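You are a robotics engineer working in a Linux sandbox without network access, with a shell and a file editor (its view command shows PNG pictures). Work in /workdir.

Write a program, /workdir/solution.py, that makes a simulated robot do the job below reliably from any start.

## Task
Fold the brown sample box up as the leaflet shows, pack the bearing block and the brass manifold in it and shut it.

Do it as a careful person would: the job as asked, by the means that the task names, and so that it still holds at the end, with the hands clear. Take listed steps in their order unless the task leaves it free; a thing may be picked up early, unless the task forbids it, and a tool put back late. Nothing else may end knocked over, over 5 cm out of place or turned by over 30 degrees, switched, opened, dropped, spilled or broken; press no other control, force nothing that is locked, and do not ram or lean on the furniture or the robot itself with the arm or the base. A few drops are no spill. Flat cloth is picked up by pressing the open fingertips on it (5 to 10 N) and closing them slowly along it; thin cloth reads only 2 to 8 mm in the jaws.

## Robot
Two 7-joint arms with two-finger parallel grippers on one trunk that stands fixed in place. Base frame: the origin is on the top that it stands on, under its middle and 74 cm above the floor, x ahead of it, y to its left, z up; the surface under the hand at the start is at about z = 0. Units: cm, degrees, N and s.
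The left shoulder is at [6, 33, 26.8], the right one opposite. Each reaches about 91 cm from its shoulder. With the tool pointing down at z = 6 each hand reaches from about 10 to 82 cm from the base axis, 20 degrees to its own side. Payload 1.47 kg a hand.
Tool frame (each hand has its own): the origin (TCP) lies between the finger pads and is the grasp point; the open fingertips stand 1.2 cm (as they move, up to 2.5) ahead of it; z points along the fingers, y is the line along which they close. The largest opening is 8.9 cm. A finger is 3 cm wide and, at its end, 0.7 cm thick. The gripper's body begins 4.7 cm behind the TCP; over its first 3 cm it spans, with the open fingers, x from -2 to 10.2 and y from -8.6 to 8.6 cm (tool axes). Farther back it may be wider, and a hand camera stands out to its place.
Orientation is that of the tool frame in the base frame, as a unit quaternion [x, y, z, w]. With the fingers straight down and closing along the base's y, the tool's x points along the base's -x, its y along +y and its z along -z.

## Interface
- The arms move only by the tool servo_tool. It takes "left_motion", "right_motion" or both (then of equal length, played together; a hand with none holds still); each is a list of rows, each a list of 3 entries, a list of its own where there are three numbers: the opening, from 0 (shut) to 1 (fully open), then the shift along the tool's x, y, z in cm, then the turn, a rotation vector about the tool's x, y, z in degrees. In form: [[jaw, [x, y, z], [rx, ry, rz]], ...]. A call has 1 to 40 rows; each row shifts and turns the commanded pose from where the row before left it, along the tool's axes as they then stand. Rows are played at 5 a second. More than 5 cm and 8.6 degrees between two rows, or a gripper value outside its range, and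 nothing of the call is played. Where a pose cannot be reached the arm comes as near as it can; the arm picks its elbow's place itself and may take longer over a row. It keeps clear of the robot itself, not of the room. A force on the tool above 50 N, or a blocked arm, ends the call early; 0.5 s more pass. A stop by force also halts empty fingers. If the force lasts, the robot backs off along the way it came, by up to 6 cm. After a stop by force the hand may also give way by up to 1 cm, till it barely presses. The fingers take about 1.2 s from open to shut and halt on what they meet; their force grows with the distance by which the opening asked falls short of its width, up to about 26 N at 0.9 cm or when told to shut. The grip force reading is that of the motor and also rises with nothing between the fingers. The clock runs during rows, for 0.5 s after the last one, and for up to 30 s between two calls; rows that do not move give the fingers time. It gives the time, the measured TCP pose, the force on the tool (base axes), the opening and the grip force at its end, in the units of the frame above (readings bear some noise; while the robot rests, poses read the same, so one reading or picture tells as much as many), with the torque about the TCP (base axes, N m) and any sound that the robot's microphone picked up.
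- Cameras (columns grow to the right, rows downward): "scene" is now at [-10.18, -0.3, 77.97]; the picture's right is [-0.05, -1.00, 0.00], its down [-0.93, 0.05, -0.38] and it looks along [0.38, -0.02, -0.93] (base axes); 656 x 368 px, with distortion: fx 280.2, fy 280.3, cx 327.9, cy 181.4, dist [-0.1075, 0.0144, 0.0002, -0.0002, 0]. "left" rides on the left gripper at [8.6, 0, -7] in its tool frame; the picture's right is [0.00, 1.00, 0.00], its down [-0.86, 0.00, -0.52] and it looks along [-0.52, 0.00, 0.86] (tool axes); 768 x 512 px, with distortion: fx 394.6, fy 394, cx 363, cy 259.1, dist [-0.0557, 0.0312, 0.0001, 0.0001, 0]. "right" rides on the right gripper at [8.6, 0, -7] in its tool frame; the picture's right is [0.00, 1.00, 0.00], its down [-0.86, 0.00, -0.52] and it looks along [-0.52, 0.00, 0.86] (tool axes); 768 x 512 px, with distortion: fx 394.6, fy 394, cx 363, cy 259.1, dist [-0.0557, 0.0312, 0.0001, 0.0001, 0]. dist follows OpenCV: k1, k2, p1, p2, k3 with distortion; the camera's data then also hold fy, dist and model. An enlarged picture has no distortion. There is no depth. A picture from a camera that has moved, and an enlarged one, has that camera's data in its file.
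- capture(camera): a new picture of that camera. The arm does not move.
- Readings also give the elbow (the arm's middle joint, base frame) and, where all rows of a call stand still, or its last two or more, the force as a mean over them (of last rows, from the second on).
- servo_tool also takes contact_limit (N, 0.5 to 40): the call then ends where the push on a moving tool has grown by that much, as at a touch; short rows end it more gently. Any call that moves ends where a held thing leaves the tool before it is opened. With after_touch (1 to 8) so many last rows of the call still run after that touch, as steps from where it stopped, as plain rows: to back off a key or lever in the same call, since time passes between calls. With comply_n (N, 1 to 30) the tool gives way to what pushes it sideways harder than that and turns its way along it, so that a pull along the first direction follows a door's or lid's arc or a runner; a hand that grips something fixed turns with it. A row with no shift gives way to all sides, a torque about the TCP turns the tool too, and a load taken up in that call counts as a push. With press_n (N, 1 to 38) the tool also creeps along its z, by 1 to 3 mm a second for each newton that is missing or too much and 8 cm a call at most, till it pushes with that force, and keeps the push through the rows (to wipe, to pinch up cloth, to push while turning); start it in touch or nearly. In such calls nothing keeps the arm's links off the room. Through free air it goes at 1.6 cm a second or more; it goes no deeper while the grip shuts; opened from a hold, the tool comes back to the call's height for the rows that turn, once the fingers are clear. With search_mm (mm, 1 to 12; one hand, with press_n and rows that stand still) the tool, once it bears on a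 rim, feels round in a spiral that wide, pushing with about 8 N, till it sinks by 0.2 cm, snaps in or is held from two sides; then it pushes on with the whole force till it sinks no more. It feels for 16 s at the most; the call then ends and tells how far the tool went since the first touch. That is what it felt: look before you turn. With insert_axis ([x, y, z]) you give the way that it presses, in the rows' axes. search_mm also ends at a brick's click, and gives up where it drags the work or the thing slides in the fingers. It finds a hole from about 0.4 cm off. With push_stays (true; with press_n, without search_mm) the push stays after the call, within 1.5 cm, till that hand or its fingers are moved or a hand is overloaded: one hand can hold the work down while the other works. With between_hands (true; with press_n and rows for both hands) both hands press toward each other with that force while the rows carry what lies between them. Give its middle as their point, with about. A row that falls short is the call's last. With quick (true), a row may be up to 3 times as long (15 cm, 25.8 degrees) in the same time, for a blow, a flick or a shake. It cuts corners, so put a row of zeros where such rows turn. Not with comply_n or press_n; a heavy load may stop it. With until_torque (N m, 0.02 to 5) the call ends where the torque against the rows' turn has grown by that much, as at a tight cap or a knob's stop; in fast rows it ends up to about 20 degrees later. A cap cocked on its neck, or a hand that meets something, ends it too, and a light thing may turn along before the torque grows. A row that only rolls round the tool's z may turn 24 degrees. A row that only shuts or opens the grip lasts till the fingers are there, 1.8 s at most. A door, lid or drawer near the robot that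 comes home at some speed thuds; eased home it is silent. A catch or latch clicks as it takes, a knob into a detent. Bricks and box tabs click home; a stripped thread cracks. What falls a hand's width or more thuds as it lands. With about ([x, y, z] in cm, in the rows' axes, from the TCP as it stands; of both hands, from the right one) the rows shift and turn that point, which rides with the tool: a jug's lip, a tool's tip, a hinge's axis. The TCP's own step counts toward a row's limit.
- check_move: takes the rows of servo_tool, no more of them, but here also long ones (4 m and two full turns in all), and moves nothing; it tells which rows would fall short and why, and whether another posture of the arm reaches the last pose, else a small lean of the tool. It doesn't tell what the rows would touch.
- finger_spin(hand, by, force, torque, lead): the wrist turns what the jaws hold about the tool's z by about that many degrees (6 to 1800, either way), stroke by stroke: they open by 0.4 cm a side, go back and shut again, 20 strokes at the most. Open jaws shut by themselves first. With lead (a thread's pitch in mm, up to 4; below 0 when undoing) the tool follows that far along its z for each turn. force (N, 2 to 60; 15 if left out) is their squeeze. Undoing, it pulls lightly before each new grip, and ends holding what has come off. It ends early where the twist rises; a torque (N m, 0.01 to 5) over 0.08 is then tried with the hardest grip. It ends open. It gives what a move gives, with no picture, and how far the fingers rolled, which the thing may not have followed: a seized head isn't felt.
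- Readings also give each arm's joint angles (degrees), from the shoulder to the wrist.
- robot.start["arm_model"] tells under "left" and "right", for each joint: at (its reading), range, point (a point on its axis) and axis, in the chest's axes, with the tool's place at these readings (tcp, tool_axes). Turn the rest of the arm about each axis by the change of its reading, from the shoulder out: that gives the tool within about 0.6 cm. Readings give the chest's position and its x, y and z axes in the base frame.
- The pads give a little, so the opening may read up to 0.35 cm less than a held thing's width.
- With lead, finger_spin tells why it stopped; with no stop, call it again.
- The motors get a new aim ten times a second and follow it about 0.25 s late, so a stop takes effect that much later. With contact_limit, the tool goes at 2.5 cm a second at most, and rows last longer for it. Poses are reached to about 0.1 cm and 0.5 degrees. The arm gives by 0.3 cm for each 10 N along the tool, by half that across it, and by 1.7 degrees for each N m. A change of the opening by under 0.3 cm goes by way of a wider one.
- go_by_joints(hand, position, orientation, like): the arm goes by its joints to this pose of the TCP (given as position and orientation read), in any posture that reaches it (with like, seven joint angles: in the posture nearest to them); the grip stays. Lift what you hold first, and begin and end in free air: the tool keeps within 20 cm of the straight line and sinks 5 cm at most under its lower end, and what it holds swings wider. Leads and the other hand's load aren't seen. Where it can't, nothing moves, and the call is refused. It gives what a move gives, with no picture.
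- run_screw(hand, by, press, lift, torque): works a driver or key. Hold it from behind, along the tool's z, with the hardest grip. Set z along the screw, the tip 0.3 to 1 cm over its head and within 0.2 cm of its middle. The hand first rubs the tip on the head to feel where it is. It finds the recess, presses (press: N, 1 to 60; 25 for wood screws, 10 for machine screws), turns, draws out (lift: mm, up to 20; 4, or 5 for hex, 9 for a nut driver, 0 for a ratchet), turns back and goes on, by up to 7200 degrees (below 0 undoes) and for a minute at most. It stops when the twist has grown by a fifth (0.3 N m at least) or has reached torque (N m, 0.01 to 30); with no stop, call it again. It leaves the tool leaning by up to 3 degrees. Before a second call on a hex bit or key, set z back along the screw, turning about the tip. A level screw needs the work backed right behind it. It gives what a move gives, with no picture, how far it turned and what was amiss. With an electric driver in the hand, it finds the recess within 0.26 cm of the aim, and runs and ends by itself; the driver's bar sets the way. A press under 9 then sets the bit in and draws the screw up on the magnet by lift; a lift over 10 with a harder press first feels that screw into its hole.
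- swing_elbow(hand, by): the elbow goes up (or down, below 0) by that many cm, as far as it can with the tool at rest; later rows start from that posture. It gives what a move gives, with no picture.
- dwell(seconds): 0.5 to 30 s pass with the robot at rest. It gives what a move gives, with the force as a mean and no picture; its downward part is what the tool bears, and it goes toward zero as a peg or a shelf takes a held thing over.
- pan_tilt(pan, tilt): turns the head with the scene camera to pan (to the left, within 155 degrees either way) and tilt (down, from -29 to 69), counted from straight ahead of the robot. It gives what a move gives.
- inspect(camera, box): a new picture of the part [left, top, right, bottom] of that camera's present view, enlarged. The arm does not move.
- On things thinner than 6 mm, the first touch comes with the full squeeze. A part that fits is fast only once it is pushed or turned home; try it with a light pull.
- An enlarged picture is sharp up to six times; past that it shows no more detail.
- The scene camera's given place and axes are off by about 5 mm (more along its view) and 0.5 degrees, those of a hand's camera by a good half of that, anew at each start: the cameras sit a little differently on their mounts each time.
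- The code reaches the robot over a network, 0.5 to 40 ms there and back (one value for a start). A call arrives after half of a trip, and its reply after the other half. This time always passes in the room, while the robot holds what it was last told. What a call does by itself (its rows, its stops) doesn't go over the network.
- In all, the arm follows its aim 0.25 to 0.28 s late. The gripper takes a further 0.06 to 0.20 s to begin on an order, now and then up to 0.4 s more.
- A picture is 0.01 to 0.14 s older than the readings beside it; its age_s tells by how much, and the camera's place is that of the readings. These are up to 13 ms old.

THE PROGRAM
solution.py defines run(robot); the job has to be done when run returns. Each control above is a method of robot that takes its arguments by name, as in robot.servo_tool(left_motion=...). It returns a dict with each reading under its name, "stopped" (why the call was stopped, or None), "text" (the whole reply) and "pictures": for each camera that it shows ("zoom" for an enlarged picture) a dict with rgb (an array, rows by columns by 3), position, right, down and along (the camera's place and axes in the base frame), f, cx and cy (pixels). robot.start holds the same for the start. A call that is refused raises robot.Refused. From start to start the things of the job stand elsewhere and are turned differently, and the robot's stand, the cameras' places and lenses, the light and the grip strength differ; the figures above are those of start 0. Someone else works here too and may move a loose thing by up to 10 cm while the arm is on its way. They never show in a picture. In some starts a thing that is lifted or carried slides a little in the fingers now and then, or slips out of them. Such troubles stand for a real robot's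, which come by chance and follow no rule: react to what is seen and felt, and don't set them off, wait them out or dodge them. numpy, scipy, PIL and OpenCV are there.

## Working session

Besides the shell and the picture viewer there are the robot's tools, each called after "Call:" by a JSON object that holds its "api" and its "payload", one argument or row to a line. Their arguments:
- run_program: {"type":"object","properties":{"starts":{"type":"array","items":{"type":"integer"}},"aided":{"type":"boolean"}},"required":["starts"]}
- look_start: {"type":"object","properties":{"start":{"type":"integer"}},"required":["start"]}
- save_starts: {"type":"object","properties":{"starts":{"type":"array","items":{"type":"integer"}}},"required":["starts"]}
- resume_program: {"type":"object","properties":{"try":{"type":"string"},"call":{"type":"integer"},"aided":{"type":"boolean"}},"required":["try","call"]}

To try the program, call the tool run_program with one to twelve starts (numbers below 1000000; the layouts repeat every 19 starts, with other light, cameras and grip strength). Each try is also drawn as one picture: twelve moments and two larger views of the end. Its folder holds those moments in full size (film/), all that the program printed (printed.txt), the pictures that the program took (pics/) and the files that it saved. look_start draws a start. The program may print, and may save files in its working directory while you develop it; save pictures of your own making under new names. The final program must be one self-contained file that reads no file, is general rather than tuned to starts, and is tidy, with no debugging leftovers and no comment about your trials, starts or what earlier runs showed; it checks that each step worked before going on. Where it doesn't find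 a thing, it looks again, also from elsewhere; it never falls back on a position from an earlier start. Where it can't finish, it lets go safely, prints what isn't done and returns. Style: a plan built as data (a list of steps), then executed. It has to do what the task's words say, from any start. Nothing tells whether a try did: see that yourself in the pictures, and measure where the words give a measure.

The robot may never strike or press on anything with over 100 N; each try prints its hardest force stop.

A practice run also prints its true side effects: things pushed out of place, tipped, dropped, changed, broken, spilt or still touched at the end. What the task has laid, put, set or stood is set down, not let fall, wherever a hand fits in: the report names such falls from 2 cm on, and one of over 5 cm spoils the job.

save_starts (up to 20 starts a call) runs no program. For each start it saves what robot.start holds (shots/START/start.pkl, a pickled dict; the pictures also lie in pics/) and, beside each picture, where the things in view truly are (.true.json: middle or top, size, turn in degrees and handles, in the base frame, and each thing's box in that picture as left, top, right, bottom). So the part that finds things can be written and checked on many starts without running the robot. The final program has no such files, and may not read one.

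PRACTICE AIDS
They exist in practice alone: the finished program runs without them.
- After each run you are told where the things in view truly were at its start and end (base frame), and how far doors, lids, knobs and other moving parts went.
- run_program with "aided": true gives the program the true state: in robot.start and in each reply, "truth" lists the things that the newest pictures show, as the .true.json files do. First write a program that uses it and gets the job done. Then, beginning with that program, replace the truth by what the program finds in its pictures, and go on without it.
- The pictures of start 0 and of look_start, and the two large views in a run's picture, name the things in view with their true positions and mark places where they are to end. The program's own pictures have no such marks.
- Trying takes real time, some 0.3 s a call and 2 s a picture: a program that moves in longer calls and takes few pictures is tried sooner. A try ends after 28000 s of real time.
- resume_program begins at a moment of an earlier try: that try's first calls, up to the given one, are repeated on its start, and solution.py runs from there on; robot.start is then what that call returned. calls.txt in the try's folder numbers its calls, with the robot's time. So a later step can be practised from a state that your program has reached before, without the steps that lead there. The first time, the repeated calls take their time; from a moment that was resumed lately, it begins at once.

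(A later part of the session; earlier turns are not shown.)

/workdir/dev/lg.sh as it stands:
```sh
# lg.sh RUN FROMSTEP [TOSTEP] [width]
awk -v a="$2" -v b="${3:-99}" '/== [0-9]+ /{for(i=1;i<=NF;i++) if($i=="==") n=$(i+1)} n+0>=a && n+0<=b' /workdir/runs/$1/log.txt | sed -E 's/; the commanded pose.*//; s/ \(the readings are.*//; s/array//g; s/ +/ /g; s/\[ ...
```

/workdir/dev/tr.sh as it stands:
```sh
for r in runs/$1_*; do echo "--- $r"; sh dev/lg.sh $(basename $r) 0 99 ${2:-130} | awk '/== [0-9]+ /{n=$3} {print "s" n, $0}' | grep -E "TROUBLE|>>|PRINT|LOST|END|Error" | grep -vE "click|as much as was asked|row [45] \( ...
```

Call:
{"api": "run_program", "payload": {
  "starts": [57,58,59,60,62,82,83,67,68,70,72,75],
  "aided": true
}}

```text
start 57: the program ran to its end; ended at 1075 s after 592 calls; force stops 0; side effects: none; picture: runs/090_start57/film.png
truly, at the start (base frame, cm): brown sample box middle [4.8, 15.9, 0.2], turned 2.0 degrees; bearing block middle [50.9, -12.7, 0.9], turned 148.0 degrees; brown sample box inside top [4.8, 16.0, 0.3], turned 2.0 degrees; brass manifold middle [23.6, 24.3, 0.9], turned 85.0 degrees; leaflet middle [39.2, 28.6, 13.3], turned -89.0 degrees; stapler arm middle [34.5, -10.9, 4.1], turned to -0.0 degrees (shut 0.0, open 9.0); stapler middle [34.5, -11.0, 1.6], turned 77.0 degrees; brown sample box right lid wing middle [14.3, 37.9, 0.2], turned to 0.0 degrees (shut 90.0, open 0.0); notebook middle [45.0, 71.0, 0.7], turned -82.0 degrees; brown sample box right front ear middle [16.6, 5.6, 0.2], turned to -0.0 degrees (shut 90.0, open 0.0); brown sample box right back ear middle [15.8, 27.1, 0.2], turned to 0.0 degrees (shut 90.0, open 0.0)
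truly, at the end (base frame, cm): brown sample box middle [17.9, -16.3, 0.2], turned 0.0 degrees; leaflet middle [39.4, 28.7, 13.3], turned -89.0 degrees
truly, parts that move: stapler arm turns from 0 (shut) to 9 (open) degrees: -0 at the start, -0 to -0 on the way, -0 at the end; brown sample box right lid wing turns from 90 (shut) to 0 (open) degrees: 0 at the start, 0 to 155.2 on the way, 90.3 at the end; brown sample box right front ear turns from 90 (shut) to 0 (open) degrees: -0 at the start, -20.6 to 148.2 on the way, 89.6 at the end; brown sample box right back ear turns from 90 (shut) to 0 (open) degrees: 0 at the start, -20.6 to 146.6 on the way, 89.5 at the end; brown sample box right side turns from 90 (shut) to 0 (open) degrees: -0 at the start, -0 to 143.8 on the way, 90 at the end; brown sample box inner wall turns from 90 (shut) to 0 (open) degrees: -0 at the start, -0 to 108 on the way, 96.8 at the end; brown sample box front wall turns from 90 (shut) to 0 (open) degrees: -0 at the start, -0.1 to 91.7 on the way, 89.5 at the end; brown sample box back wall turns from 90 (shut) to 0 (open) degrees: -0 at the start, -0 to 90.5 on the way, 87.7 at the end

start 58: the program ran to its end; ended at 1123 s after 646 calls; force stops 1, the hardest at 50 N; side effects: none; picture: runs/090_start58/film.png
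truly, at the start (base frame, cm): brown sample box middle [-0.3, -16.4, 0.2], turned -9.0 degrees; bearing block middle [50.4, -42.5, 0.9], turned -180.0 degrees; brown sample box inside top [-0.3, -16.2, 0.3], turned -9.0 degrees; brass manifold middle [28.7, 32.1, 0.9], turned -148.0 degrees; leaflet middle [33.0, -0.2, 13.3], turned -94.0 degrees; stapler arm middle [34.5, -35.9, 4.1], turned to -0.0 degrees (shut 0.0, open 9.0); stapler middle [34.5, -36.0, 1.6], turned 77.0 degrees; brown sample box right back ear middle [12.5, -7.4, 0.2], turned to 0.0 degrees (shut 90.0, open 0.0); brown sample box right lid wing middle [13.1, 3.5, 0.2], turned to 0.0 degrees (shut 90.0, open 0.0); brown sample box right side middle [11.0, -18.1, 0.2], turned to -0.0 degrees (shut 90.0, open 0.0)
truly, at the end (base frame, cm): brown sample box middle [24.2, -15.2, 4.3], turned 1.0 degrees; bearing block middle [50.4, -42.5, 0.9], turned -180.0 degrees; brown sample box inside top [24.2, -15.0, 4.4], turned 1.0 degrees; brass manifold middle [29.9, 41.9, 0.9], turned -149.0 degrees; brown sample box wall top middle [24.2, -19.1, 13.1], turned to 83.7 degrees (shut 90.0, open 0.0); brown sample box inner wall middle [24.2, -20.1, 10.6], turned to 95.5 degrees (shut 90.0, open 0.0); brown sample box left side middle [15.4, -13.9, 6.7], turned to 88.9 degrees (shut 90.0, open 0.0); brown sample box right side middle [32.8, -13.7, 6.7], turned to 89.5 degrees (shut 90.0, open 0.0); brown sample box left back ear middle [18.3, -6.9, 2.6], turned to 84.5 degrees (shut 90.0, open 0.0); brown sample box front wall middle [24.2, -20.8, 10.9], turned to 89.5 degrees (shut 90.0, open 0.0); brown sample box right back ear middle [29.8, -6.8, 2.6], turned to 85.5 degrees (shut 90.0, open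 0.0); brown sample box lid flap middle [23.8, 14.9, 0.2], turned to 0.1 degrees (shut 90.0, open 0.0); brown sample box back wall middle [24.1, -5.4, 0.2], turned to 31.0 degrees (shut 90.0, open 0.0); brown sample box left lid wing middle [15.8, 5.2, 2.3], turned to 91.1 degrees (shut 90.0, open 0.0); brown sample box right lid wing middle [32.1, 5.4, 2.3], turned to 91.5 degrees (shut 90.0, open 0.0); brown sample box lid middle [23.9, 5.0, 0.2], turned to -0.3 degrees (shut 90.0, open 0.0)
truly, parts that move: stapler arm turns from 0 (shut) to 9 (open) degrees: -0 at the start, -0 to -0 on the way, -0 at the end; brown sample box right back ear turns from 90 (shut) to 0 (open) degrees: 0 at the start, -18.2 to 148.2 on the way, 85.5 at the end; brown sample box right lid wing turns from 90 (shut) to 0 (open) degrees: 0 at the start, 0 to 154.8 on the way, 91.5 at the end; brown sample box right side turns from 90 (shut) to 0 (open) degrees: -0 at the start, -0.1 to 142.9 on the way, 89.5 at the end; brown sample box lid flap turns from 90 (shut) to 0 (open) degrees: 0 at the start, -0.2 to 0.2 on the way, 0.1 at the end; brown sample box lid turns from 90 (shut) to 0 (open) degrees: 0 at the start, -0.4 to 4.2 on the way, -0.3 at the end; brown sample box back wall turns from 90 (shut) to 0 (open) degrees: -0 at the start, -0 to 85.5 on the way, 31 at the end; brown sample box left lid wing turns from 90 (shut) to 0 (open) degrees: 0 at the start, 0 to 154.2 on the way, 91.1 at the end

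start 59: the program ran to its end; ended at 1088 s after 580 calls; force stops 7, the hardest at 63 N; side effects: sb box flap is still touched; picture: runs/090_start59/film.png
truly, at the start (base frame, cm): brown sample box middle [9.0, -14.2, 0.2], turned -1.0 degrees; bearing block middle [47.7, -43.6, 0.9], turned -88.0 degrees; brown sample box inside top [9.0, -14.0, 0.3], turned -1.0 degrees; brass manifold middle [26.8, 21.1, 0.9], turned 136.0 degrees; leaflet middle [47.7, -6.2, 13.3], turned -98.0 degrees; stapler arm middle [39.5, -40.9, 4.1], turned to -0.0 degrees (shut 0.0, open 9.0); stapler middle [39.5, -41.0, 1.6], turned 77.0 degrees; brown sample box right back ear middle [20.6, -3.6, 0.2], turned to 0.0 degrees (shut 90.0, open 0.0); brown sample box right lid wing middle [19.7, 7.3, 0.2], turned to 0.0 degrees (shut 90.0, open 0.0); brown sample box right side middle [20.4, -14.4, 0.2], turned to -0.0 degrees (shut 90.0, open 0.0); brown sample box right front ear middle [20.2, -25.1, 0.2], turned to -0.0 degrees (shut 90.0, open 0.0)
truly, at the end (base frame, cm): brown sample box middle [27.7, -20.6, 0.2], turned -3.0 degrees; bearing block middle [24.7, -19.9, 1.2], turned 88.0 degrees; brown sample box inside top [27.7, -20.4, 0.3], turned -3.0 degrees; brass manifold middle [31.3, -20.6, 1.2], turned 88.0 degrees; brown sample box lid flap middle [28.2, -11.2, 20.8], turned to 53.9 degrees (shut 90.0, open 0.0); brown sample box lid middle [28.3, -9.0, 11.9], turned to 43.6 degrees (shut 90.0, open 0.0); brown sample box right lid wing middle [36.4, -11.6, 12.2], turned to 88.6 degrees (shut 90.0, open 0.0); brown sample box left lid wing middle [19.9, -10.8, 12.2], turned to 89.1 degrees (shut 90.0, open 0.0); brown sample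 box wall top middle [27.3, -28.4, 5.7], turned to 84.3 degrees (shut 90.0, open 0.0); brown sample box right back ear middle [33.8, -12.9, 2.9], turned to 86.6 degrees (shut 90.0, open 0.0); brown sample box back wall middle [28.2, -10.6, 2.2], turned to 48.3 degrees (shut 90.0, open 0.0); brown sample box left back ear middle [22.3, -12.3, 3.0], turned to 86.2 degrees (shut 90.0, open 0.0); brown sample box front wall middle [27.3, -28.7, 2.9], turned to 89.5 degrees (shut 90.0, open 0.0); brown sample box inner wall middle [27.4, -28.0, 3.0], turned to 94.9 degrees (shut 90.0, open 0.0); brown sample box right front ear middle [33.1, -28.7, 2.9], turned to 89.6 degrees (shut 90.0, open 0.0); stapler arm middle [39.5, -40.9, 4.1], turned to -0.0 degrees (shut 0.0, open 9.0)
truly, parts that move: stapler arm turns from 0 (shut) to 9 (open) degrees: -0 at the start, -0 to -0 on the way, -0 at the end; brown sample box right back ear turns from 90 (shut) to 0 (open) degrees: 0 at the start, -20.7 to 146.7 on the way, 86.6 at the end; brown sample box right lid wing turns from 90 (shut) to 0 (open) degrees: 0 at the start, 0 to 155.8 on the way, 88.6 at the end; brown sample box right side turns from 90 (shut) to 0 (open) degrees: -0 at the start, -0 to 143.8 on the way, 89.4 at the end; brown sample box right front ear turns from 90 (shut) to 0 (open) degrees: -0 at the start, -20.7 to 146.8 on the way, 89.6 at the end; brown sample box lid flap turns from 90 (shut) to 0 (open) degrees: 0 at the start, 0 to 95.3 on the way, 53.9 at the end; brown sample box lid turns from 90 (shut) to 0 (open) degrees: 0 at the start, -5.5 to 56.6 on the way, 43.6 at the end; brown sample box back wall turns from 90 (shut) to 0 (open) degrees: -0 at the start, -0.4 to 88 on the way, 48.3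 at the end

start 60: the program ran to its end; ended at 1156 s after 655 calls; force stops 0; side effects: none; picture: runs/090_start60/film.png
truly, at the start (base frame, cm): brown sample box middle [-0.3, -15.6, 0.2], turned 2.0 degrees; bearing block middle [51.2, -35.3, 0.9], turned 7.0 degrees; brown sample box inside top [-0.3, -15.4, 0.3], turned 2.0 degrees; brass manifold middle [23.5, 31.8, 0.9], turned -161.0 degrees; leaflet middle [33.6, -1.9, 13.3], turned -84.0 degrees; stapler arm middle [34.5, -35.9, 4.1], turned to -0.0 degrees (shut 0.0, open 9.0); stapler middle [34.5, -36.0, 1.6], turned 77.0 degrees; brown sample box right back ear middle [10.7, -4.4, 0.2], turned to 0.0 degrees (shut 90.0, open 0.0); brown sample box right side middle [11.1, -15.1, 0.2], turned to -0.0 degrees (shut 90.0, open 0.0)
truly, at the end (base frame, cm): brown sample box middle [14.0, -16.6, 0.2], turned 1.0 degrees; stapler arm middle [34.5, -35.9, 4.1], turned to -0.0 degrees (shut 0.0, open 9.0)
truly, parts that move: stapler arm turns from 0 (shut) to 9 (open) degrees: -0 at the start, -0 to -0 on the way, -0 at the end; brown sample box right back ear turns from 90 (shut) to 0 (open) degrees: 0 at the start, -19.3 to 146.5 on the way, 89.5 at the end; brown sample box right side turns from 90 (shut) to 0 (open) degrees: -0 at the start, -0.1 to 143.3 on the way, 89.8 at the end; brown sample box right lid wing turns from 90 (shut) to 0 (open) degrees: 0 at the start, 0 to 155.6 on the way, 89.9 at the end; brown sample box lid flap turns from 90 (shut) to 0 (open) degrees: 0 at the start, 0 to 113.5 on the way, 87.6 at the end; brown sample box lid turns from 90 (shut) to 0 (open) degrees: 0 at the start, -1.5 to 92.2 on the way, 92.2 at the end;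 brown sample box back wall turns from 90 (shut) to 0 (open) degrees: -0 at the start, -0.1 to 90.5 on the way, 87.7 at the end; brown sample box left lid wing turns from 90 (shut) to 0 (open) degrees: 0 at the start, 0 to 154.3 on the way, 90.3 at the end

start 62: the program ran to its end; ended at 1150 s after 626 calls; force stops 0; side effects: none; picture: runs/090_start62/film.png
truly, at the start (base frame, cm): brown sample box middle [15.6, 13.8, 0.2], turned -7.0 degrees; bearing block middle [28.4, -6.1, 0.9], turned -58.0 degrees; brown sample box inside top [15.6, 13.9, 0.3], turned -7.0 degrees; brass manifold middle [22.0, 54.8, 0.9], turned 104.0 degrees; leaflet middle [48.5, 16.0, 13.3], turned -100.0 degrees; brown sample box right side middle [26.9, 12.4, 0.2], turned to -0.0 degrees (shut 90.0, open 0.0); brown sample box right front ear middle [25.6, 1.7, 0.2], turned to -0.0 degrees (shut 90.0, open 0.0); stapler arm middle [39.5, -15.9, 4.1], turned to -0.0 degrees (shut 0.0, open 9.0); brown sample box right back ear middle [28.2, 23.0, 0.2], turned to 0.0 degrees (shut 90.0, open 0.0); stapler middle [39.5, -16.0, 1.6], turned 77.0 degrees; brown sample box front wall middle [14.2, 2.9, 0.2], turned to -0.0 degrees (shut 90.0, open 0.0); brown sample box wall top middle [13.8, -0.1, 0.2], turned to -0.0 degrees (shut 90.0, open 0.0); brown sample box inner wall middle [13.5, -3.1, 0.2], turned to -0.0 degrees (shut 90.0, open 0.0); brown sample box back wall middle [17.0, 24.6, 0.2], turned to -0.0 degrees (shut 90.0, open 0.0); brown sample box right lid wing middle [28.5, 34.0, 0.2], turned to 0.0 degrees (shut 90.0, open 0.0); brown sample box lid flap middle [19.5, 44.8, 0.2], turned to 0.0 degrees (shut 90.0, open 0.0)
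truly, at the end (base frame, cm): brown sample box middle [21.8, -15.8, 0.2], turned 0.0 degrees; brown sample box wall top middle [21.9, -23.7, 5.7], turned to 83.1 degrees (shut 90.0, open 0.0)
truly, parts that move: brown sample box right side turns from 90 (shut) to 0 (open) degrees: -0 at the start, -0 to 143.2 on the way, 90 at the end; brown sample box right front ear turns from 90 (shut) to 0 (open) degrees: -0 at the start, -19.3 to 148 on the way, 89.6 at the end; stapler arm turns from 0 (shut) to 9 (open) degrees: -0 at the start, -0 to -0 on the way, -0 at the end; brown sample box right back ear turns from 90 (shut) to 0 (open) degrees: 0 at the start, -19.2 to 147.6 on the way, 89.6 at the end; brown sample box front wall turns from 90 (shut) to 0 (open) degrees: -0 at the start, -0.1 to 92.2 on the way, 89.5 at the end; brown sample box wall top turns from 90 (shut) to 0 (open) degrees: -0 at the start, -0.1 to 97.9 on the way, 83.1 at the end; brown sample box inner wall turns from 90 (shut) to 0 (open) degrees: -0 at the start, -0 to 110.3 on the way, 96.1 at the end; brown sample box back wall turns from 90 (shut) to 0 (open) degrees: -0 at the start, -0 to 90.5 on the way, 88.9 at the end

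start 82: the program ran to its end; ended at 1123 s after 601 calls; force stops 0; side effects: none; picture: runs/090_start82/film.png
truly, at the start (base frame, cm): brown sample box middle [24.7, 29.7, 0.2], turned -36.0 degrees; bearing block middle [36.7, -20.9, 0.9], turned 55.0 degrees; brown sample box inside top [24.8, 29.8, 0.3], turned -36.0 degrees; brass manifold middle [58.8, 42.0, 0.9], turned -41.0 degrees; leaflet middle [46.1, 9.1, 13.3], turned -133.0 degrees; brown sample box lid middle [37.1, 47.0, 0.2], turned to 0.0 degrees (shut 90.0, open 0.0); brown sample box lid flap middle [42.9, 55.1, 0.2], turned to 0.0 degrees (shut 90.0, open 0.0); brown sample box left lid wing middle [28.9, 53.3, 0.2], turned to 0.0 degrees (shut 90.0, open 0.0); brown sample box right front ear middle [27.8, 14.3, 0.2], turned to -0.0 degrees (shut 90.0, open 0.0); brown sample box right lid wing middle [45.7, 41.3, 0.2], turned to 0.0 degrees (shut 90.0, open 0.0); brown sample box back wall middle [31.1, 38.6, 0.2], turned to -0.0 degrees (shut 90.0, open 0.0); brown sample box left back ear middle [21.7, 45.1, 0.2], turned to 0.0 degrees (shut 90.0, open 0.0); brown sample box right side middle [34.0, 23.0, 0.2], turned to -0.0 degrees (shut 90.0, open 0.0); brown sample box right back ear middle [40.3, 31.8, 0.2], turned to 0.0 degrees (shut 90.0, open 0.0); stapler arm middle [20.3, -14.4, 4.1], turned to -0.0 degrees (shut 0.0, open 9.0); brown sample box front wall middle [18.4, 20.8, 0.2], turned to -0.0 degrees (shut 90.0, open 0.0)
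truly, at the end (base frame, cm): brown sample box middle [23.9, 19.6, 0.2], turned 2.0 degrees
truly, parts that move: brown sample box lid turns from 90 (shut) to 0 (open) degrees: 0 at the start, -0.6 to 92.1 on the way, 92.1 at the end; brown sample box lid flap turns from 90 (shut) to 0 (open) degrees: 0 at the start, 0 to 113.5 on the way, 87.7 at the end; brown sample box left lid wing turns from 90 (shut) to 0 (open) degrees: 0 at the start, 0 to 154.5 on the way, 91 at the end; brown sample box right front ear turns from 90 (shut) to 0 (open) degrees: -0 at the start, -18.6 to 145.9 on the way, 89.6 at the end; brown sample box right lid wing turns from 90 (shut) to 0 (open) degrees: 0 at the start, 0 to 157.6 on the way, 92.8 at the end; brown sample box back wall turns from 90 (shut) to 0 (open) degrees: -0 at the start, -0 to 90.5 on the way, 87.7 at the end; brown sample box left back ear turns from 90 (shut) to 0 (open) degrees: 0 at the start, -26.9 to 144.7 on the way, 89.5 at the end; brown sample box right side turns from 90 (shut) to 0 (open) degrees: -0 at the start, -0 to 143 on the way, 89.9 at the end

start 83: the program ran to its end; ended at 1161 s after 649 calls; force stops 1, the hardest at 54 N; side effects: sb manifold was dropped, not set down; brass manifold was let fall 10 cm into its place; picture: runs/090_start83/film.png
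truly, at the start (base frame, cm): brown sample box middle [23.6, 26.1, 0.2], turned -63.0 degrees; bearing block middle [25.4, -23.1, 0.9], turned -111.0 degrees; brown sample box inside top [23.7, 26.2, 0.3], turned -63.0 degrees; brass manifold middle [55.4, 48.3, 0.9], turned -168.0 degrees; leaflet middle [49.4, 8.5, 13.3], turned -134.0 degrees; brown sample box left back ear middle [27.9, 41.2, 0.2], turned to 0.0 degrees (shut 90.0, open 0.0); brown sample box left lid wing middle [38.1, 45.2, 0.2], turned to 0.0 degrees (shut 90.0, open 0.0); brown sample box left side middle [18.3, 36.2, 0.2], turned to -0.0 degrees (shut 90.0, open 0.0); brown sample box back wall middle [33.3, 31.1, 0.2], turned to -0.0 degrees (shut 90.0, open 0.0); brown sample box right side middle [28.8, 15.9, 0.2], turned to -0.0 degrees (shut 90.0, open 0.0); brown sample box lid middle [42.5, 35.9, 0.2], turned to 0.0 degrees (shut 90.0, open 0.0); brown sample box right back ear middle [38.4, 20.9, 0.2], turned to 0.0 degrees (shut 90.0, open 0.0); brown sample box right front ear middle [19.2, 11.0, 0.2], turned to -0.0 degrees (shut 90.0, open 0.0); brown sample box lid flap middle [51.3, 40.4, 0.2], turned to 0.0 degrees (shut 90.0, open 0.0); brown sample box right lid wing middle [47.5, 26.8, 0.2], turned to 0.0 degrees (shut 90.0, open 0.0); stapler arm middle [20.3, -14.4, 4.1], turned to -0.0 degrees (shut 0.0, open 9.0)
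truly, at the end (base frame, cm): brown sample box middle [15.6, -19.2, 0.2], turned -7.0 degrees; brown sample box wall top middle [14.6, -27.0, 5.7], turned to 82.0 degrees (shut 90.0, open 0.0)
truly, parts that move: brown sample box left back ear turns from 90 (shut) to 0 (open) degrees: 0 at the start, -24.6 to 146.5 on the way, 89.6 at the end; brown sample box left lid wing turns from 90 (shut) to 0 (open) degrees: 0 at the start, 0 to 155.3 on the way, 91.5 at the end; brown sample box left side turns from 90 (shut) to 0 (open) degrees: -0 at the start, -0 to 145.2 on the way, 89.3 at the end; brown sample box back wall turns from 90 (shut) to 0 (open) degrees: -0 at the start, -0.1 to 90.5 on the way, 88 at the end; brown sample box right side turns from 90 (shut) to 0 (open) degrees: -0 at the start, -0 to 144.7 on the way, 89.4 at the end; brown sample box lid turns from 90 (shut) to 0 (open) degrees: 0 at the start, -0.8 to 92.5 on the way, 92.3 at the end; brown sample box right back ear turns from 90 (shut) to 0 (open) degrees: 0 at the start, -23.4 to 147.4 on the way, 89.5 at the end; brown sample box right front ear turns from 90 (shut) to 0 (open) degrees: -0 at the start, -23.4 to 148.3 on the way, 89.6 at the end

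start 67: the program ran to its end; ended at 1157 s after 639 calls; force stops 1, the hardest at 50 N; side effects: sb manifold was dropped, not set down; brass manifold was let fall 10 cm into its place; picture: runs/090_start67/film.png
truly, at the start (base frame, cm): brown sample box middle [15.3, -13.6, 0.2], turned 2.0 degrees; brown sample box inside top [15.3, -13.4, 0.3], turned 2.0 degrees; brass manifold middle [30.4, 34.0, 0.9], turned 74.0 degrees; leaflet middle [41.2, 0.6, 13.3], turned -95.0 degrees; stapler arm middle [39.5, -30.9, 4.1], turned to -0.0 degrees (shut 0.0, open 9.0); stapler middle [39.5, -31.0, 1.6], turned 77.0 degrees; brown sample box right lid wing middle [24.7, 8.5, 0.2], turned to 0.0 degrees (shut 90.0, open 0.0); brown sample box right back ear middle [26.2, -2.4, 0.2], turned to 0.0 degrees (shut 90.0, open 0.0); brown sample box right front ear middle [27.1, -23.9, 0.2], turned to -0.0 degrees (shut 90.0, open 0.0); brown sample box right side middle [26.7, -13.1, 0.2], turned to -0.0 degrees (shut 90.0, open 0.0); brown sample box lid middle [14.4, 7.7, 0.2], turned to 0.0 degrees (shut 90.0, open 0.0); brown sample box lid flap middle [14.0, 17.6, 0.2], turned to 0.0 degrees (shut 90.0, open 0.0); brown sample box back wall middle [14.8, -2.7, 0.2], turned to -0.0 degrees (shut 90.0, open 0.0); brown sample box front wall middle [15.7, -24.5, 0.2], turned to -0.0 degrees (shut 90.0, open 0.0); brown sample box wall top middle [15.9, -27.6, 0.2], turned to -0.0 degrees (shut 90.0, open 0.0); brown sample box inner wall middle [16.0, -30.6, 0.2], turned to -0.0 degrees (shut 90.0, open 0.0)
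truly, at the end (base frame, cm): brown sample box middle [17.9, -16.2, 0.2], turned 0.0 degrees; stapler arm middle [39.6, -30.9, 4.1], turned to -0.0 degrees (shut 0.0, open 9.0)
truly, parts that move: stapler arm turns from 0 (shut) to 9 (open) degrees: -0 at the start, -0 to -0 on the way, -0 at the end; brown sample box right lid wing turns from 90 (shut) to 0 (open) degrees: 0 at the start, 0 to 157.4 on the way, 92.5 at the end; brown sample box right back ear turns from 90 (shut) to 0 (open) degrees: 0 at the start, -18.8 to 147 on the way, 89.5 at the end; brown sample box right front ear turns from 90 (shut) to 0 (open) degrees: -0 at the start, -18.8 to 147.2 on the way, 89.6 at the end; brown sample box right side turns from 90 (shut) to 0 (open) degrees: -0 at the start, -0.1 to 143.1 on the way, 89.4 at the end; brown sample box lid turns from 90 (shut) to 0 (open) degrees: 0 at the start, -0.7 to 92 on the way, 92 at the end; brown sample box lid flap turns from 90 (shut) to 0 (open) degrees: 0 at the start, 0 to 113.9 on the way, 87.7 at the end; brown sample box back wall turns from 90 (shut) to 0 (open) degrees: -0 at the start, -0.2 to 90.5 on the way, 87.7 at the end

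start 68: the program ran to its end; ended at 909 s after 551 calls; force stops 1, the hardest at 50 N; side effects: none; picture: runs/090_start68/film.png
truly, at the start (base frame, cm): brown sample box middle [1.8, -16.0, 0.2], turned -8.0 degrees; bearing block middle [49.5, -56.1, 0.9], turned -50.0 degrees; brown sample box inside top [1.8, -15.9, 0.3], turned -8.0 degrees; brass manifold middle [21.6, 24.5, 0.9], turned -19.0 degrees; leaflet middle [39.3, -9.5, 13.3], turned -93.0 degrees; stapler arm middle [34.5, -45.9, 4.1], turned to -0.0 degrees (shut 0.0, open 9.0); stapler middle [34.5, -46.0, 1.6], turned 77.0 degrees; brown sample box right lid wing middle [15.1, 3.9, 0.2], turned to 0.0 degrees (shut 90.0, open 0.0); brown sample box right back ear middle [14.6, -7.0, 0.2], turned to 0.0 degrees (shut 90.0, open 0.0); brown sample box right side middle [13.1, -17.7, 0.2], turned to -0.0 degrees (shut 90.0, open 0.0); brown sample box lid middle [4.8, 5.1, 0.2], turned to 0.0 degrees (shut 90.0, open 0.0); brown sample box back wall middle [3.4, -5.2, 0.2], turned to -0.0 degrees (shut 90.0, open 0.0); brown sample box lid flap middle [6.3, 14.9, 0.2], turned to 0.0 degrees (shut 90.0, open 0.0); notebook middle [45.0, 36.0, 0.7], turned -82.0 degrees
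truly, at the end (base frame, cm): brown sample box middle [25.1, -11.7, 0.2], turned 0.0 degrees; bearing block middle [49.5, -56.1, 0.9], turned -50.0 degrees; brown sample box inside top [25.1, -11.5, 0.3], turned 0.0 degrees; brass manifold middle [28.1, 43.9, 0.9], turned -12.0 degrees; brown sample box right back ear middle [30.8, -3.6, 2.9], turned to 85.3 degrees (shut 90.0, open 0.0); brown sample box left back ear middle [19.3, -3.6, 3.0], turned to 84.5 degrees (shut 90.0, open 0.0); brown sample box lid middle [25.1, 9.2, 3.6], turned to -1.1 degrees (shut 90.0, open 0.0); brown sample box back wall middle [25.1, -0.9, 0.9], turned to 15.7 degrees (shut 90.0, open 0.0); brown sample box right lid wing middle [35.4, 9.5, 3.7], turned to 0.4 degrees (shut 90.0, open 0.0); brown sample box left lid wing middle [14.8, 9.5, 3.7], turned to 0.5 degrees (shut 90.0, open 0.0); brown sample box right side middle [33.8, -11.7, 2.9], turned to 89.4 degrees (shut 90.0, open 0.0); brown sample box lid flap middle [25.1, 18.8, 6.1], turned to 0.2 degrees (shut 90.0, open 0.0); brown sample box left side middle [16.4, -11.7, 2.9], turned to 88.8 degrees (shut 90.0, open 0.0); brown sample box wall top middle [25.1, -19.5, 5.7], turned to 81.0 degrees (shut 90.0, open 0.0); brown sample box inner wall middle [25.1, -19.2, 3.0], turned to 98.1 degrees (shut 90.0, open 0.0); brown sample box front wall middle [25.1, -19.9, 2.9], turned to 89.6 degrees (shut 90.0, open 0.0)
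truly, parts that move: stapler arm turns from 0 (shut) to 9 (open) degrees: -0 at the start, -0 to -0 on the way, -0 at the end; brown sample box right lid wing turns from 90 (shut) to 0 (open) degrees: 0 at the start, 0 to 0.6 on the way, 0.4 at the end; brown sample box right back ear turns from 90 (shut) to 0 (open) degrees: 0 at the start, -13.4 to 147.7 on the way, 85.3 at the end; brown sample box right side turns from 90 (shut) to 0 (open) degrees: -0 at the start, -0.1 to 141.2 on the way, 89.4 at the end; brown sample box lid turns from 90 (shut) to 0 (open) degrees: 0 at the start, -1.1 to 0 on the way, -1.1 at the end; brown sample box back wall turns from 90 (shut) to 0 (open) degrees: -0 at the start, -0.1 to 22.5 on the way, 15.7 at the end; brown sample box lid flap turns from 90 (shut) to 0 (open) degrees: 0 at the start, 0 to 0.2 on the way, 0.2 at the end; brown sample box left lid wing turns from 90 (shut) to 0 (open) degrees: 0 at the start, 0 to 0.5 on the way, 0.5 at the end

start 70: the program ran to its end; ended at 1065 s after 582 calls; force stops 0; side effects: none; picture: runs/090_start70/film.png
truly, at the start (base frame, cm): brown sample box middle [15.6, -2.5, 0.2], turned 7.0 degrees; bearing block middle [56.1, -35.2, 0.9], turned -60.0 degrees; brown sample box inside top [15.6, -2.4, 0.3], turned 7.0 degrees; brass manifold middle [26.1, 29.0, 0.9], turned -147.0 degrees; stapler arm middle [39.5, -30.9, 4.1], turned to -0.0 degrees (shut 0.0, open 9.0); leaflet middle [44.9, 3.0, 13.3], turned -92.0 degrees; stapler middle [39.5, -31.0, 1.6], turned 77.0 degrees; brown sample box right front ear middle [28.2, -11.8, 0.2], turned to -0.0 degrees (shut 90.0, open 0.0); brown sample box right back ear middle [25.6, 9.5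, 0.2], turned to 0.0 degrees (shut 90.0, open 0.0); brown sample box right lid wing middle [23.1, 20.2, 0.2], turned to 0.0 degrees (shut 90.0, open 0.0); brown sample box right side middle [26.9, -1.1, 0.2], turned to -0.0 degrees (shut 90.0, open 0.0); brown sample box inner wall middle [17.7, -19.5, 0.2], turned to -0.0 degrees (shut 90.0, open 0.0); brown sample box wall top middle [17.3, -16.5, 0.2], turned to -0.0 degrees (shut 90.0, open 0.0); brown sample box front wall middle [16.9, -13.4, 0.2], turned to -0.0 degrees (shut 90.0, open 0.0); brown sample box back wall middle [14.2, 8.3, 0.2], turned to -0.0 degrees (shut 90.0, open 0.0); brown sample box lid middle [12.9, 18.6, 0.2], turned to 0.0 degrees (shut 90.0, open 0.0)
truly, at the end (base frame, cm): brown sample box middle [23.9, -16.3, 0.2], turned 1.0 degrees; brown sample box wall top middle [24.0, -24.2, 5.7], turned to 81.8 degrees (shut 90.0, open 0.0); stapler arm middle [39.2, -31.2, 4.1], turned to -0.0 degrees (shut 0.0, open 9.0)
truly, parts that move: stapler arm turns from 0 (shut) to 9 (open) degrees: -0 at the start, -0 to -0 on the way, -0 at the end; brown sample box right front ear turns from 90 (shut) to 0 (open) degrees: -0 at the start, -19.9 to 146 on the way, 89.6 at the end; brown sample box right back ear turns from 90 (shut) to 0 (open) degrees: 0 at the start, -19.8 to 145.9 on the way, 89.5 at the end; brown sample box right lid wing turns from 90 (shut) to 0 (open) degrees: 0 at the start, 0 to 155.1 on the way, 91.4 at the end; brown sample box right side turns from 90 (shut) to 0 (open) degrees: -0 at the start, -0 to 143.5 on the way, 89.9 at the end; brown sample box inner wall turns from 90 (shut) to 0 (open) degrees: -0 at the start, -0 to 101.2 on the way, 97.4 at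 the end; brown sample box wall top turns from 90 (shut) to 0 (open) degrees: -0 at the start, -0.2 to 98.1 on the way, 81.8 at the end; brown sample box front wall turns from 90 (shut) to 0 (open) degrees: -0 at the start, -0.1 to 92.7 on the way, 89.5 at the end

start 72: the program ran to its end; ended at 1099 s after 610 calls; force stops 0; side effects: none; picture: runs/090_start72/film.png
truly, at the start (base frame, cm): brown sample box middle [3.9, -17.5, 0.2], turned -9.0 degrees; bearing block middle [45.3, -34.5, 0.9], turned 95.0 degrees; brown sample box inside top [3.9, -17.3, 0.3], turned -9.0 degrees; brass manifold middle [25.2, 30.1, 0.9], turned -142.0 degrees; leaflet middle [35.3, -2.0, 13.3], turned -90.0 degrees; stapler arm middle [34.5, -35.9, 4.1], turned to -0.0 degrees (shut 0.0, open 9.0); stapler middle [34.5, -36.0, 1.6], turned 77.0 degrees; brown sample box right back ear middle [16.9, -8.7, 0.2], turned to 0.0 degrees (shut 90.0, open 0.0); brown sample box right front ear middle [13.4, -30.0, 0.2], turned to -0.0 degrees (shut 90.0, open 0.0); brown sample box right lid wing middle [17.6, 2.2, 0.2], turned to 0.0 degrees (shut 90.0, open 0.0); brown sample box right side middle [15.2, -19.3, 0.2], turned to -0.0 degrees (shut 90.0, open 0.0); brown sample box inner wall middle [1.1, -34.3, 0.2], turned to -0.0 degrees (shut 90.0, open 0.0); brown sample box wall top middle [1.6, -31.3, 0.2], turned to -0.0 degrees (shut 90.0, open 0.0); brown sample box lid middle [7.4, 3.6, 0.2], turned to 0.0 degrees (shut 90.0, open 0.0); brown sample box back wall middle [5.7, -6.7, 0.2], turned to -0.0 degrees (shut 90.0, open 0.0); brown sample box front wall middle [2.1, -28.2, 0.2], turned to -0.0 degrees (shut 90.0, open 0.0)
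truly, at the end (base frame, cm): brown sample box middle [13.8, -16.3, 0.2], turned 0.0 degrees; brown sample box inside top [13.8, -16.1, 0.3], turned 0.0 degrees; stapler arm middle [34.5, -35.9, 4.1], turned to -0.0 degrees (shut 0.0, open 9.0)
truly, parts that move: stapler arm turns from 0 (shut) to 9 (open) degrees: -0 at the start, -0 to -0 on the way, -0 at the end; brown sample box right back ear turns from 90 (shut) to 0 (open) degrees: 0 at the start, -22.5 to 147.2 on the way, 89.5 at the end; brown sample box right front ear turns from 90 (shut) to 0 (open) degrees: -0 at the start, -22.6 to 148 on the way, 89.6 at the end; brown sample box right lid wing turns from 90 (shut) to 0 (open) degrees: 0 at the start, 0 to 155.9 on the way, 91.8 at the end; brown sample box right side turns from 90 (shut) to 0 (open) degrees: -0 at the start, -0 to 144.5 on the way, 90 at the end; brown sample box inner wall turns from 90 (shut) to 0 (open) degrees: -0 at the start, -0 to 109.6 on the way, 96.4 at the end; brown sample box wall top turns from 90 (shut) to 0 (open) degrees: -0 at the start, -0 to 97.6 on the way, 82.8 at the end; brown sample box lid turns from 90 (shut) to 0 (open) degrees: 0 at the start, -0.6 to 92 on the way, 92 at the end

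start 75: the program ran to its end; ended at 1067 s after 582 calls; force stops 3, the hardest at 50 N; side effects: none; picture: runs/090_start75/film.png
truly, at the start (base frame, cm): brown sample box middle [10.9, -16.6, 0.2], turned -15.0 degrees; bearing block middle [55.7, -48.2, 0.9], turned -129.0 degrees; brown sample box inside top [11.0, -16.4, 0.3], turned -15.0 degrees; brass manifold middle [25.2, 18.3, 0.9], turned 166.0 degrees; leaflet middle [45.6, -9.3, 13.3], turned -95.0 degrees; stapler arm middle [39.5, -40.9, 4.1], turned to -0.0 degrees (shut 0.0, open 9.0); stapler middle [39.5, -41.0, 1.6], turned 77.0 degrees; brown sample box right back ear middle [24.7, -9.1, 0.2], turned to 0.0 degrees (shut 90.0, open 0.0); brown sample box right lid wing middle [26.5, 1.7, 0.2], turned to 0.0 degrees (shut 90.0, open 0.0); brown sample box right side middle [22.0, -19.5, 0.2], turned to -0.0 degrees (shut 90.0, open 0.0); brown sample box right front ear middle [19.2, -29.9, 0.2], turned to -0.0 degrees (shut 90.0, open 0.0); brown sample box lid middle [16.4, 4.0, 0.2], turned to 0.0 degrees (shut 90.0, open 0.0); brown sample box back wall middle [13.7, -6.0, 0.2], turned to -0.0 degrees (shut 90.0, open 0.0); brown sample box lid flap middle [18.9, 13.6, 0.2], turned to 0.0 degrees (shut 90.0, open 0.0)
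truly, at the end (base frame, cm): brown sample box middle [23.9, -16.2, 0.2], turned 1.0 degrees; stapler arm middle [39.5, -40.9, 4.1], turned to -0.0 degrees (shut 0.0, open 9.0); brown sample box wall top middle [24.0, -24.1, 5.7], turned to 85.3 degrees (shut 90.0, open 0.0)
truly, parts that move: stapler arm turns from 0 (shut) to 9 (open) degrees: -0 at the start, -0 to -0 on the way, -0 at the end; brown sample box right back ear turns from 90 (shut) to 0 (open) degrees: 0 at the start, -20.9 to 147.2 on the way, 89.5 at the end; brown sample box right lid wing turns from 90 (shut) to 0 (open) degrees: 0 at the start, 0 to 156.4 on the way, 92.3 at the end; brown sample box right side turns from 90 (shut) to 0 (open) degrees: -0 at the start, -0 to 143.9 on the way, 89.8 at the end; brown sample box right front ear turns from 90 (shut) to 0 (open) degrees: -0 at the start, -21 to 147.9 on the way, 89.6 at the end; brown sample box lid turns from 90 (shut) to 0 (open) degrees: 0 at the start, -0.8 to 92.2 on the way, 92.2 at the end; brown sample box back wall turns from 90 (shut) to 0 (open) degrees: -0 at the start, -0 to 90.5 on the way, 87.7 at the end; brown sample box lid flap turns from 90 (shut) to 0 (open) degrees: 0 at the start, 0 to 113.7 on the way, 87.6 at the end
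```

```bash
cd /workdir && sh dev/tr.sh 090 | cut -c1-170 | head -150
```

```text
--- runs/090_start57
s21  857 >> heard: thud
s21  859 TROUBLE staged
s25  1075 PRINT The box is folded, packed and shut.
s25  1075 END call 592 real 1858
--- runs/090_start58
s3  86 >> left hand out of reach, approached as far as the arm can: row 5 (row 5: the arm would meet the robot's body; short by 0.4 c
s3  86 TROUBLE a pose was out of reach
s18  863 TROUBLE the edge did not come up
s18  936 TROUBLE the edge did not come up
s18  1010 TROUBLE the edge did not come up
s18  1078 TROUBLE the edge did not come up
s18  1117 >> stopped in row 4 (left hand): F passed its limit at 50 N
s18  1117 TROUBLE stopped in row 4 (left hand): F passed its limit at 50 N
s18  1123 PRINT Not done: fold the flap; set the box on its bottom; pack the bearing block; pack the manifold; shut 
s18  1123 END call 646 real 1843
--- runs/090_start59
s3  86 >> stopped in row 7 (right hand): F passed its limit at 50 N
s3  94 >> stopped in row 9 (right hand): F passed its limit at 50 N
s21  833 TROUBLE staged
s22  961 >> stopped in row 30 (left hand): F passed its limit at 60 N
s22  961 TROUBLE stopped in row 30 (left hand): F passed its limit at 60 N
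s22  994 >> stopped in row 31 (left hand): F passed its limit at 60 N
s22  994 TROUBLE stopped in row 31 (left hand): F passed its limit at 60 N
s22  1024 >> stopped in row 31 (left hand): F passed its limit at 59 N
s22  1024 TROUBLE stopped in row 31 (left hand): F passed its limit at 59 N
s22  1054 >> stopped in row 31 (left hand): F passed its limit at 63 N
s22  1054 TROUBLE stopped in row 31 (left hand): F passed its limit at 63 N
s22  1084 >> stopped in row 32 (left hand): F passed its limit at 57 N
s22  1084 TROUBLE stopped in row 32 (left hand): F passed its limit at 57 N
s22  1088 PRINT Not done: shut the box; push the box aside; put back what was moved; take the hands away.
s22  1088 END call 580 real 1840
--- runs/090_start60
s21  944 >> heard: thud
s21  946 TROUBLE staged
s25  1156 PRINT The box is folded, packed and shut.
s25  1156 END call 655 real 2004
--- runs/090_start62
s21  868 >> heard: thud
s21  870 TROUBLE staged
s21  954 >> heard: thud | stopped in row 33 (left hand): the held thing left the tool
s21  954 TROUBLE what was held slipped from the fingers
s22  1050 >> stopped in row 3 (left hand): the held thing left the tool
s25  1150 PRINT The box is folded, packed and shut.
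s25  1150 END call 626 real 1848
--- runs/090_start67
s5  254 >> stopped in row 3 (right hand): F passed its limit at 50 N
s5  254 TROUBLE stopped in row 3 (right hand): F passed its limit at 50 N
s13  562 TROUBLE the ears hold the inner wall up
s21  968 >> heard: thud
s21  970 TROUBLE staged
s25  1157 PRINT The box is folded, packed and shut.
s25  1157 END call 639 real 1882
--- runs/090_start68
s2  62 TROUBLE the manifold is not in the fingers
s2  108 >> stopped in row 8 (left hand): the held thing left the tool
s2  108 TROUBLE what was held slipped from the fingers
s4  235 >> stopped in row 3 (right hand): F passed its limit at 50 N
s4  235 TROUBLE stopped in row 3 (right hand): F passed its limit at 50 N
s15  803 TROUBLE the back wall has not kept its crease
s15  814 LOST box 0.44
s15  814 TROUBLE lost sight of the box
s15  835 LOST box 0.63
s15  835 LOST box 0.63
s15  835 TROUBLE lost sight of the box
s15  854 LOST box 0.63
s15  854 LOST box 0.63
s15  854 TROUBLE lost sight of the box
s15  908 LOST box 0.50
s15  908 TROUBLE lost sight of the box
s15  909 PRINT Not done: fold the back wall; fold the far wing; fold the near wing; fold the flap; set the box on i
s15  909 END call 551 real 1577
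--- runs/090_start70
s21  846 TROUBLE staged
s22  967 >> stopped in row 10 (left hand): the held thing left the tool
s25  1065 PRINT The box is folded, packed and shut.
s25  1065 END call 582 real 1788
--- runs/090_start72
s21  924 TROUBLE staged
s25  1099 PRINT The box is folded, packed and shut.
s25  1099 END call 610 real 1855
--- runs/090_start75
s3  106 >> stopped in row 14 (right hand): F passed its limit at 50 N
s3  112 >> stopped in row 5 (right hand): F passed its limit at 50 N
s3  119 >> stopped in row 6 (right hand): F passed its limit at 50 N
s20  844 TROUBLE staged
s25  1067 PRINT The box is folded, packed and shut.
s25  1067 END call 582 real 1766
--- runs/090_start82
s25  1123 PRINT The box is folded, packed and shut.
s25  1123 END call 601 real 1919
--- runs/090_start83
s21  939 TROUBLE staged
s24  1143 >> stopped in row 32 (left hand): F passed its limit at 54 N
s24  1143 TROUBLE stopped in row 32 (left hand): F passed its limit at 54 N
s24  1159 TROUBLE found no way to carry the stapler
s24  1159 TROUBLE found no way to carry the stapler
s24  1159 TROUBLE found no way to carry the stapler
s24  1159 TROUBLE found no way to carry the stapler
s24  1159 PRINT Not done: put back what was moved; take the hands away.
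s24  1159 END call 649 real 1977
```

```bash
cd /workdir && sh dev/lg.sh 090_start58 18 18 170 | grep -v 'bear \|elbow' | head -60; echo; sh dev/lg.sh 090_start57 18 18 170 | grep -v 'bear \|elbow' | head -14
```

```text
 822 == 18 fold the flap call 476 real 1292
 827 touch 0.04 l tip [2.31 0.01 0.4] err [0.22 -0.05 0.23] F [7 2 12] w 4.15 [62 -17 -24 175 -7 18 46]
 829 touch -0.18 l tip [2.27 -0.04 0.21] err [0.16 -0.08 0.25] F [12 1 18] w 4.28 [62 -16 -24 175 -6 18 46]
 834 lifted l tip [0.54 0.07 3.25] err [-0.05 0.01 0.06] F [0 0 0] w 3.99 [63 -24 -24 173 -9 27 50]
 836 touch -0.18 l tip [2.37 -0.22 0.19] err [0.25 -0.27 0.23] F [13 1 18] w 4.26 [63 -16 -26 175 -9 18 47]
 841 lifted l tip [0.57 -0.01 3.22] err [0. -0.07 0.03] F [0 0 0] w 3.99 [63 -23 -23 172 -8 27 49]
 844 touch -0.18 l tip [2.18 -0.05 0.37] err [0.07 -0.1 0.41] F [12 2 17] w 4.24 [62 -16 -25 174 -8 19 47]
 848 lifted l tip [0.4 -0.05 3.14] err [-0.03 -0.11 -0.05] F [0 0 0] w 4.08 [64 -23 -25 172 -9 26 50]
 851 touch -0.18 l tip [2.36 0.07 0.23] err [0.25 0.01 0.27] F [12 5 19] w 4.35 [63 -16 -26 175 -9 18 48]
 855 lifted l tip [0.36 -0.01 3.01] err [-0.11 -0.06 -0.18] F [0 0 0] w 4.04 [64 -22 -24 173 -8 25 49]
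 858 touch -0.18 l tip [2.32 -0.07 0.25] err [0.21 -0.13 0.29] F [12 1 18] w 4.32 [64 -16 -28 175 -10 18 48]
 862 lifted l tip [0.4 0.01 3.17] err [-0.08 -0.06 -0.02] F [0 0 0] w 4.04 [65 -23 -26 172 -9 26 50]
 863 TROUBLE the edge did not come up
 863 l tip [-0.05 31.95 3.34] err [0.02 -0.35 -0.03] F [0 0 0] w 4.04 [59 -29 -26 176 -13 29 47]
 863 r tip [-0.02 18.99 0.25] err [0.56 0.59 1.4] F [1 0 28] w 0.0 [56 8 12 153 47 6 20]
 876 <118> box (24.2 -16.1 0.7) err -0.07 -0.07 -0.3 fl=-2 sh 1.00
 876 <118> box (24.2 -16.1 0.7) err -0.07 -0.07 -0.3 sh 1.00
 892 holds r tip [-0.06 19.01 0.27] err [0.45 0.62 1.35] F [-1 -1 28] w 0.0 [55 8 12 153 45 6 21]
 892 <119> box (24.2 -16.1 0.7) err -0.08 -0.02 -0.3 fl=1 sh 1.00
 892 <119> box (24.2 -16.1 0.7) err -0.08 -0.02 -0.3 sh 1.00
 898 touch 0.04 l tip [2.17 0.03 0.39] err [0.08 -0.01 0.22] F [9 2 14] w 4.22 [61 -17 -24 175 -6 18 46]
 900 touch -0.17 l tip [2.17 0. 0.35] err [0.06 -0.04 0.38] F [13 2 19] w 4.27 [61 -16 -23 175 -6 18 46]
 905 lifted l tip [0.46 -0.06 3.21] err [-0.17 -0.13 0.01] F [0 0 0] w 4.03 [63 -23 -23 172 -8 26 49]
 908 touch -0.17 l tip [2.17 0.05 0.35] err [0.06 0.01 0.38] F [12 3 18] w 4.28 [62 -16 -25 175 -8 18 47]
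 913 lifted l tip [0.42 -0.01 3.22] err [-0.1 -0.09 0.02] F [0 0 0] w 3.96 [63 -23 -23 172 -7 26 48]
 915 touch -0.17 l tip [2.13 0.03 0.38] err [0.03 -0.01 0.41] F [10 1 14] w 4.23 [62 -16 -24 175 -7 18 46]
 920 lifted l tip [0.02 -0.05 3.1] err [-0.3 -0.11 -0.1] F [0 0 0] w 4.04 [65 -22 -24 172 -8 26 50]
 923 touch -0.17 l tip [2.16 -0.14 0.37] err [0.06 -0.18 0.4] F [11 2 17] w 4.27 [63 -16 -26 174 -8 18 47]
 928 lifted l tip [0.18 -0.12 3.16] err [-0.24 -0.18 -0.04] F [0 0 0] w 4.05 [64 -22 -23 172 -8 26 49]
 931 touch -0.17 l tip [2.17 0.09 0.23] err [0.06 0.05 0.26] F [12 1 17] w 4.27 [64 -16 -27 175 -10 18 48]
 936 lifted l tip [0.29 0. 3.17] err [-0.15 -0.06 -0.03] F [0 0 0] w 4.04 [64 -23 -25 172 -9 26 50]
 936 TROUBLE the edge did not come up
 936 l tip [0.09 32.18 3.18] err [0.16 -0.12 -0.19] F [0 0 0] w 4.04 [58 -28 -26 176 -13 29 47]
 936 r tip [-0.07 18.94 0.27] err [0.46 0.61 1.35] F [-1 -1 28] w 0.0 [55 8 13 153 46 6 21]
 949 <121> box (24.2 -16.1 0.7) err -0.06 0.00 -0.3 fl=-2 sh 1.00
 949 <121> box (24.2 -16.1 0.7) err -0.06 0.00 -0.3 sh 1.00
 967 holds r tip [0.06 18.9 0.26] err [0.39 0.57 1.39] F [-1 -1 28] w 0.0 [55 8 12 153 45 6 22]
 967 <122> box (24.2 -16.1 0.6) err -0.08 -0.05 -0.4 fl=1 sh 1.00
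 967 <122> box (24.2 -16.1 0.6) err -0.08 -0.05 -0.4 sh 1.00
 972 touch 0.04 l tip [1.83 0.02 0.45] err [-0.25 -0.03 0.28] F [5 1 8] w 4.11 [62 -16 -23 175 -5 18 45]
 974 touch -0.20 l tip [2.31 0.04 0.16] err [0.18 -0.03 0.23] F [17 5 23] w 4.42 [61 -16 -23 174 -6 18 46]
 979 lifted l tip [0.69 0.02 3.14] err [-0.2 -0.05 -0.03] F [0 0 0] w 4.03 [62 -23 -23 173 -8 26 48]
 982 touch -0.20 l tip [2.35 0.01 0.15] err [0.21 -0.05 0.22] F [15 5 24] w 4.33 [62 -16 -24 174 -8 18 47]
 986 lifted l tip [0.4 0.04 3.18] err [-0.33 -0.02 0.01] F [0 0 0] w 3.99 [62 -23 -22 172 -7 26 49]
 989 touch -0.20 l tip [2.19 -0.08 0.29] err [0.06 -0.13 0.36] F [17 3 24] w 4.38 [62 -16 -23 174 -7 19 47]
 994 lifted l tip [0.35 0.01 3.05] err [-0.39 -0.07 -0.12] F [0 0 0] w 4.0 [64 -22 -24 172 -8 26 49]
 997 touch -0.20 l tip [2.27 -0.12 0.12] err [0.13 -0.18 0.19] F [21 0 24] w 4.45 [63 -15 -25 174 -8 18 48]
 1001 lifted l tip [0.71 -0.07 3.05] err [-0.3 -0.13 -0.12] F [0 0 0] w 3.95 [62 -23 -23 173 -8 26 48]
 1005 touch -0.20 l tip [2.19 -0.03 0.31] err [0.07 -0.09 0.38] F [14 5 25] w 4.34 [62 -16 -24 174 -7 19 47]
 1009 lifted l tip [0.21 -0.12 3.06] err [-0.37 -0.18 -0.11] F [0 0 0] w 3.97 [64 -22 -24 172 -8 26 50]
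 1010 TROUBLE the edge did not come up
 1010 l tip [0.01 32.04 3.21] err [0.08 -0.26 -0.16] F [0 0 0] w 3.97 [58 -28 -25 176 -12 28 47]
 1010 r tip [0.06 18.83 0.25] err [0.39 0.55 1.38] F [0 -2 31] w 0.0 [55 8 12 153 45 6 21]
 1022 <124> box (24.2 -16.1 0.7) err -0.06 0.03 -0.3 fl=-2 sh 1.00
 1022 <124> box (24.2 -16.1 0.7) err -0.06 0.03 -0.3 sh 1.00
 1040 holds r tip [-0.12 19.04 0.28] err [0.41 0.51 1.33] F [-2 -1 28] w 0.0 [53 8 14 153 44 6 23]
 1040 <125> box (24.2 -16.1 0.6) err -0.09 0.08 -0.4 fl=1 sh 1.00
 1040 <125> box (24.2 -16.1 0.6) err -0.09 0.08 -0.4 sh 1.00
 1046 touch 0.04 l tip [2.13 -0.06 0.32] err [-0.01 -0.1 0.15] F [15 4 23] w 4.35 [60 -16 -21 174 -6 19 46]
 1048 touch -0.13 l tip [2.1 -0.05 0.3] err [-0.04 -0.1 0.29] F [17 5 27] w 4.41 [60 -16 -21 174 -5 19 46]

 734 == 18 fold the flap call 407 real 1210
 739 touch 0.04 l tip [2.4 0.03 0.17] err [0.31 0.02 -0.] F [11 -2 4] w 4.2 [62 -14 -28 173 -7 16 43]
 744 lifted l tip [0.88 0.04 3.52] err [0.29 0.03 0.11] F [12 -1 8] w 4.18 [60 -22 -23 171 -9 27 48]
 749 [91l] fl=19
 749 <91> box (26.5 -15.8 1.1) err -0.03 -0.02 0.1 fl=17 sh 1.00
 749 <91> box (26.5 -15.8 1.1) err -0.03 -0.02 0.1 sh 1.00
 760 bent 95.0 l tip [-2.27 0.04 3.44] err [0.19 0.04 -0.03] F [9 1 4] w 3.99 [65 -17 -22 168 -4 23 49]
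 768 [92l] fl=52
 768 <92> box (26.6 -15.9 1.1) err -0.00 -0.13 0.1 fl=50 sh 1.00
 768 <92> box (26.6 -15.9 1.1) err -0.00 -0.13 0.1 sh 1.00
```

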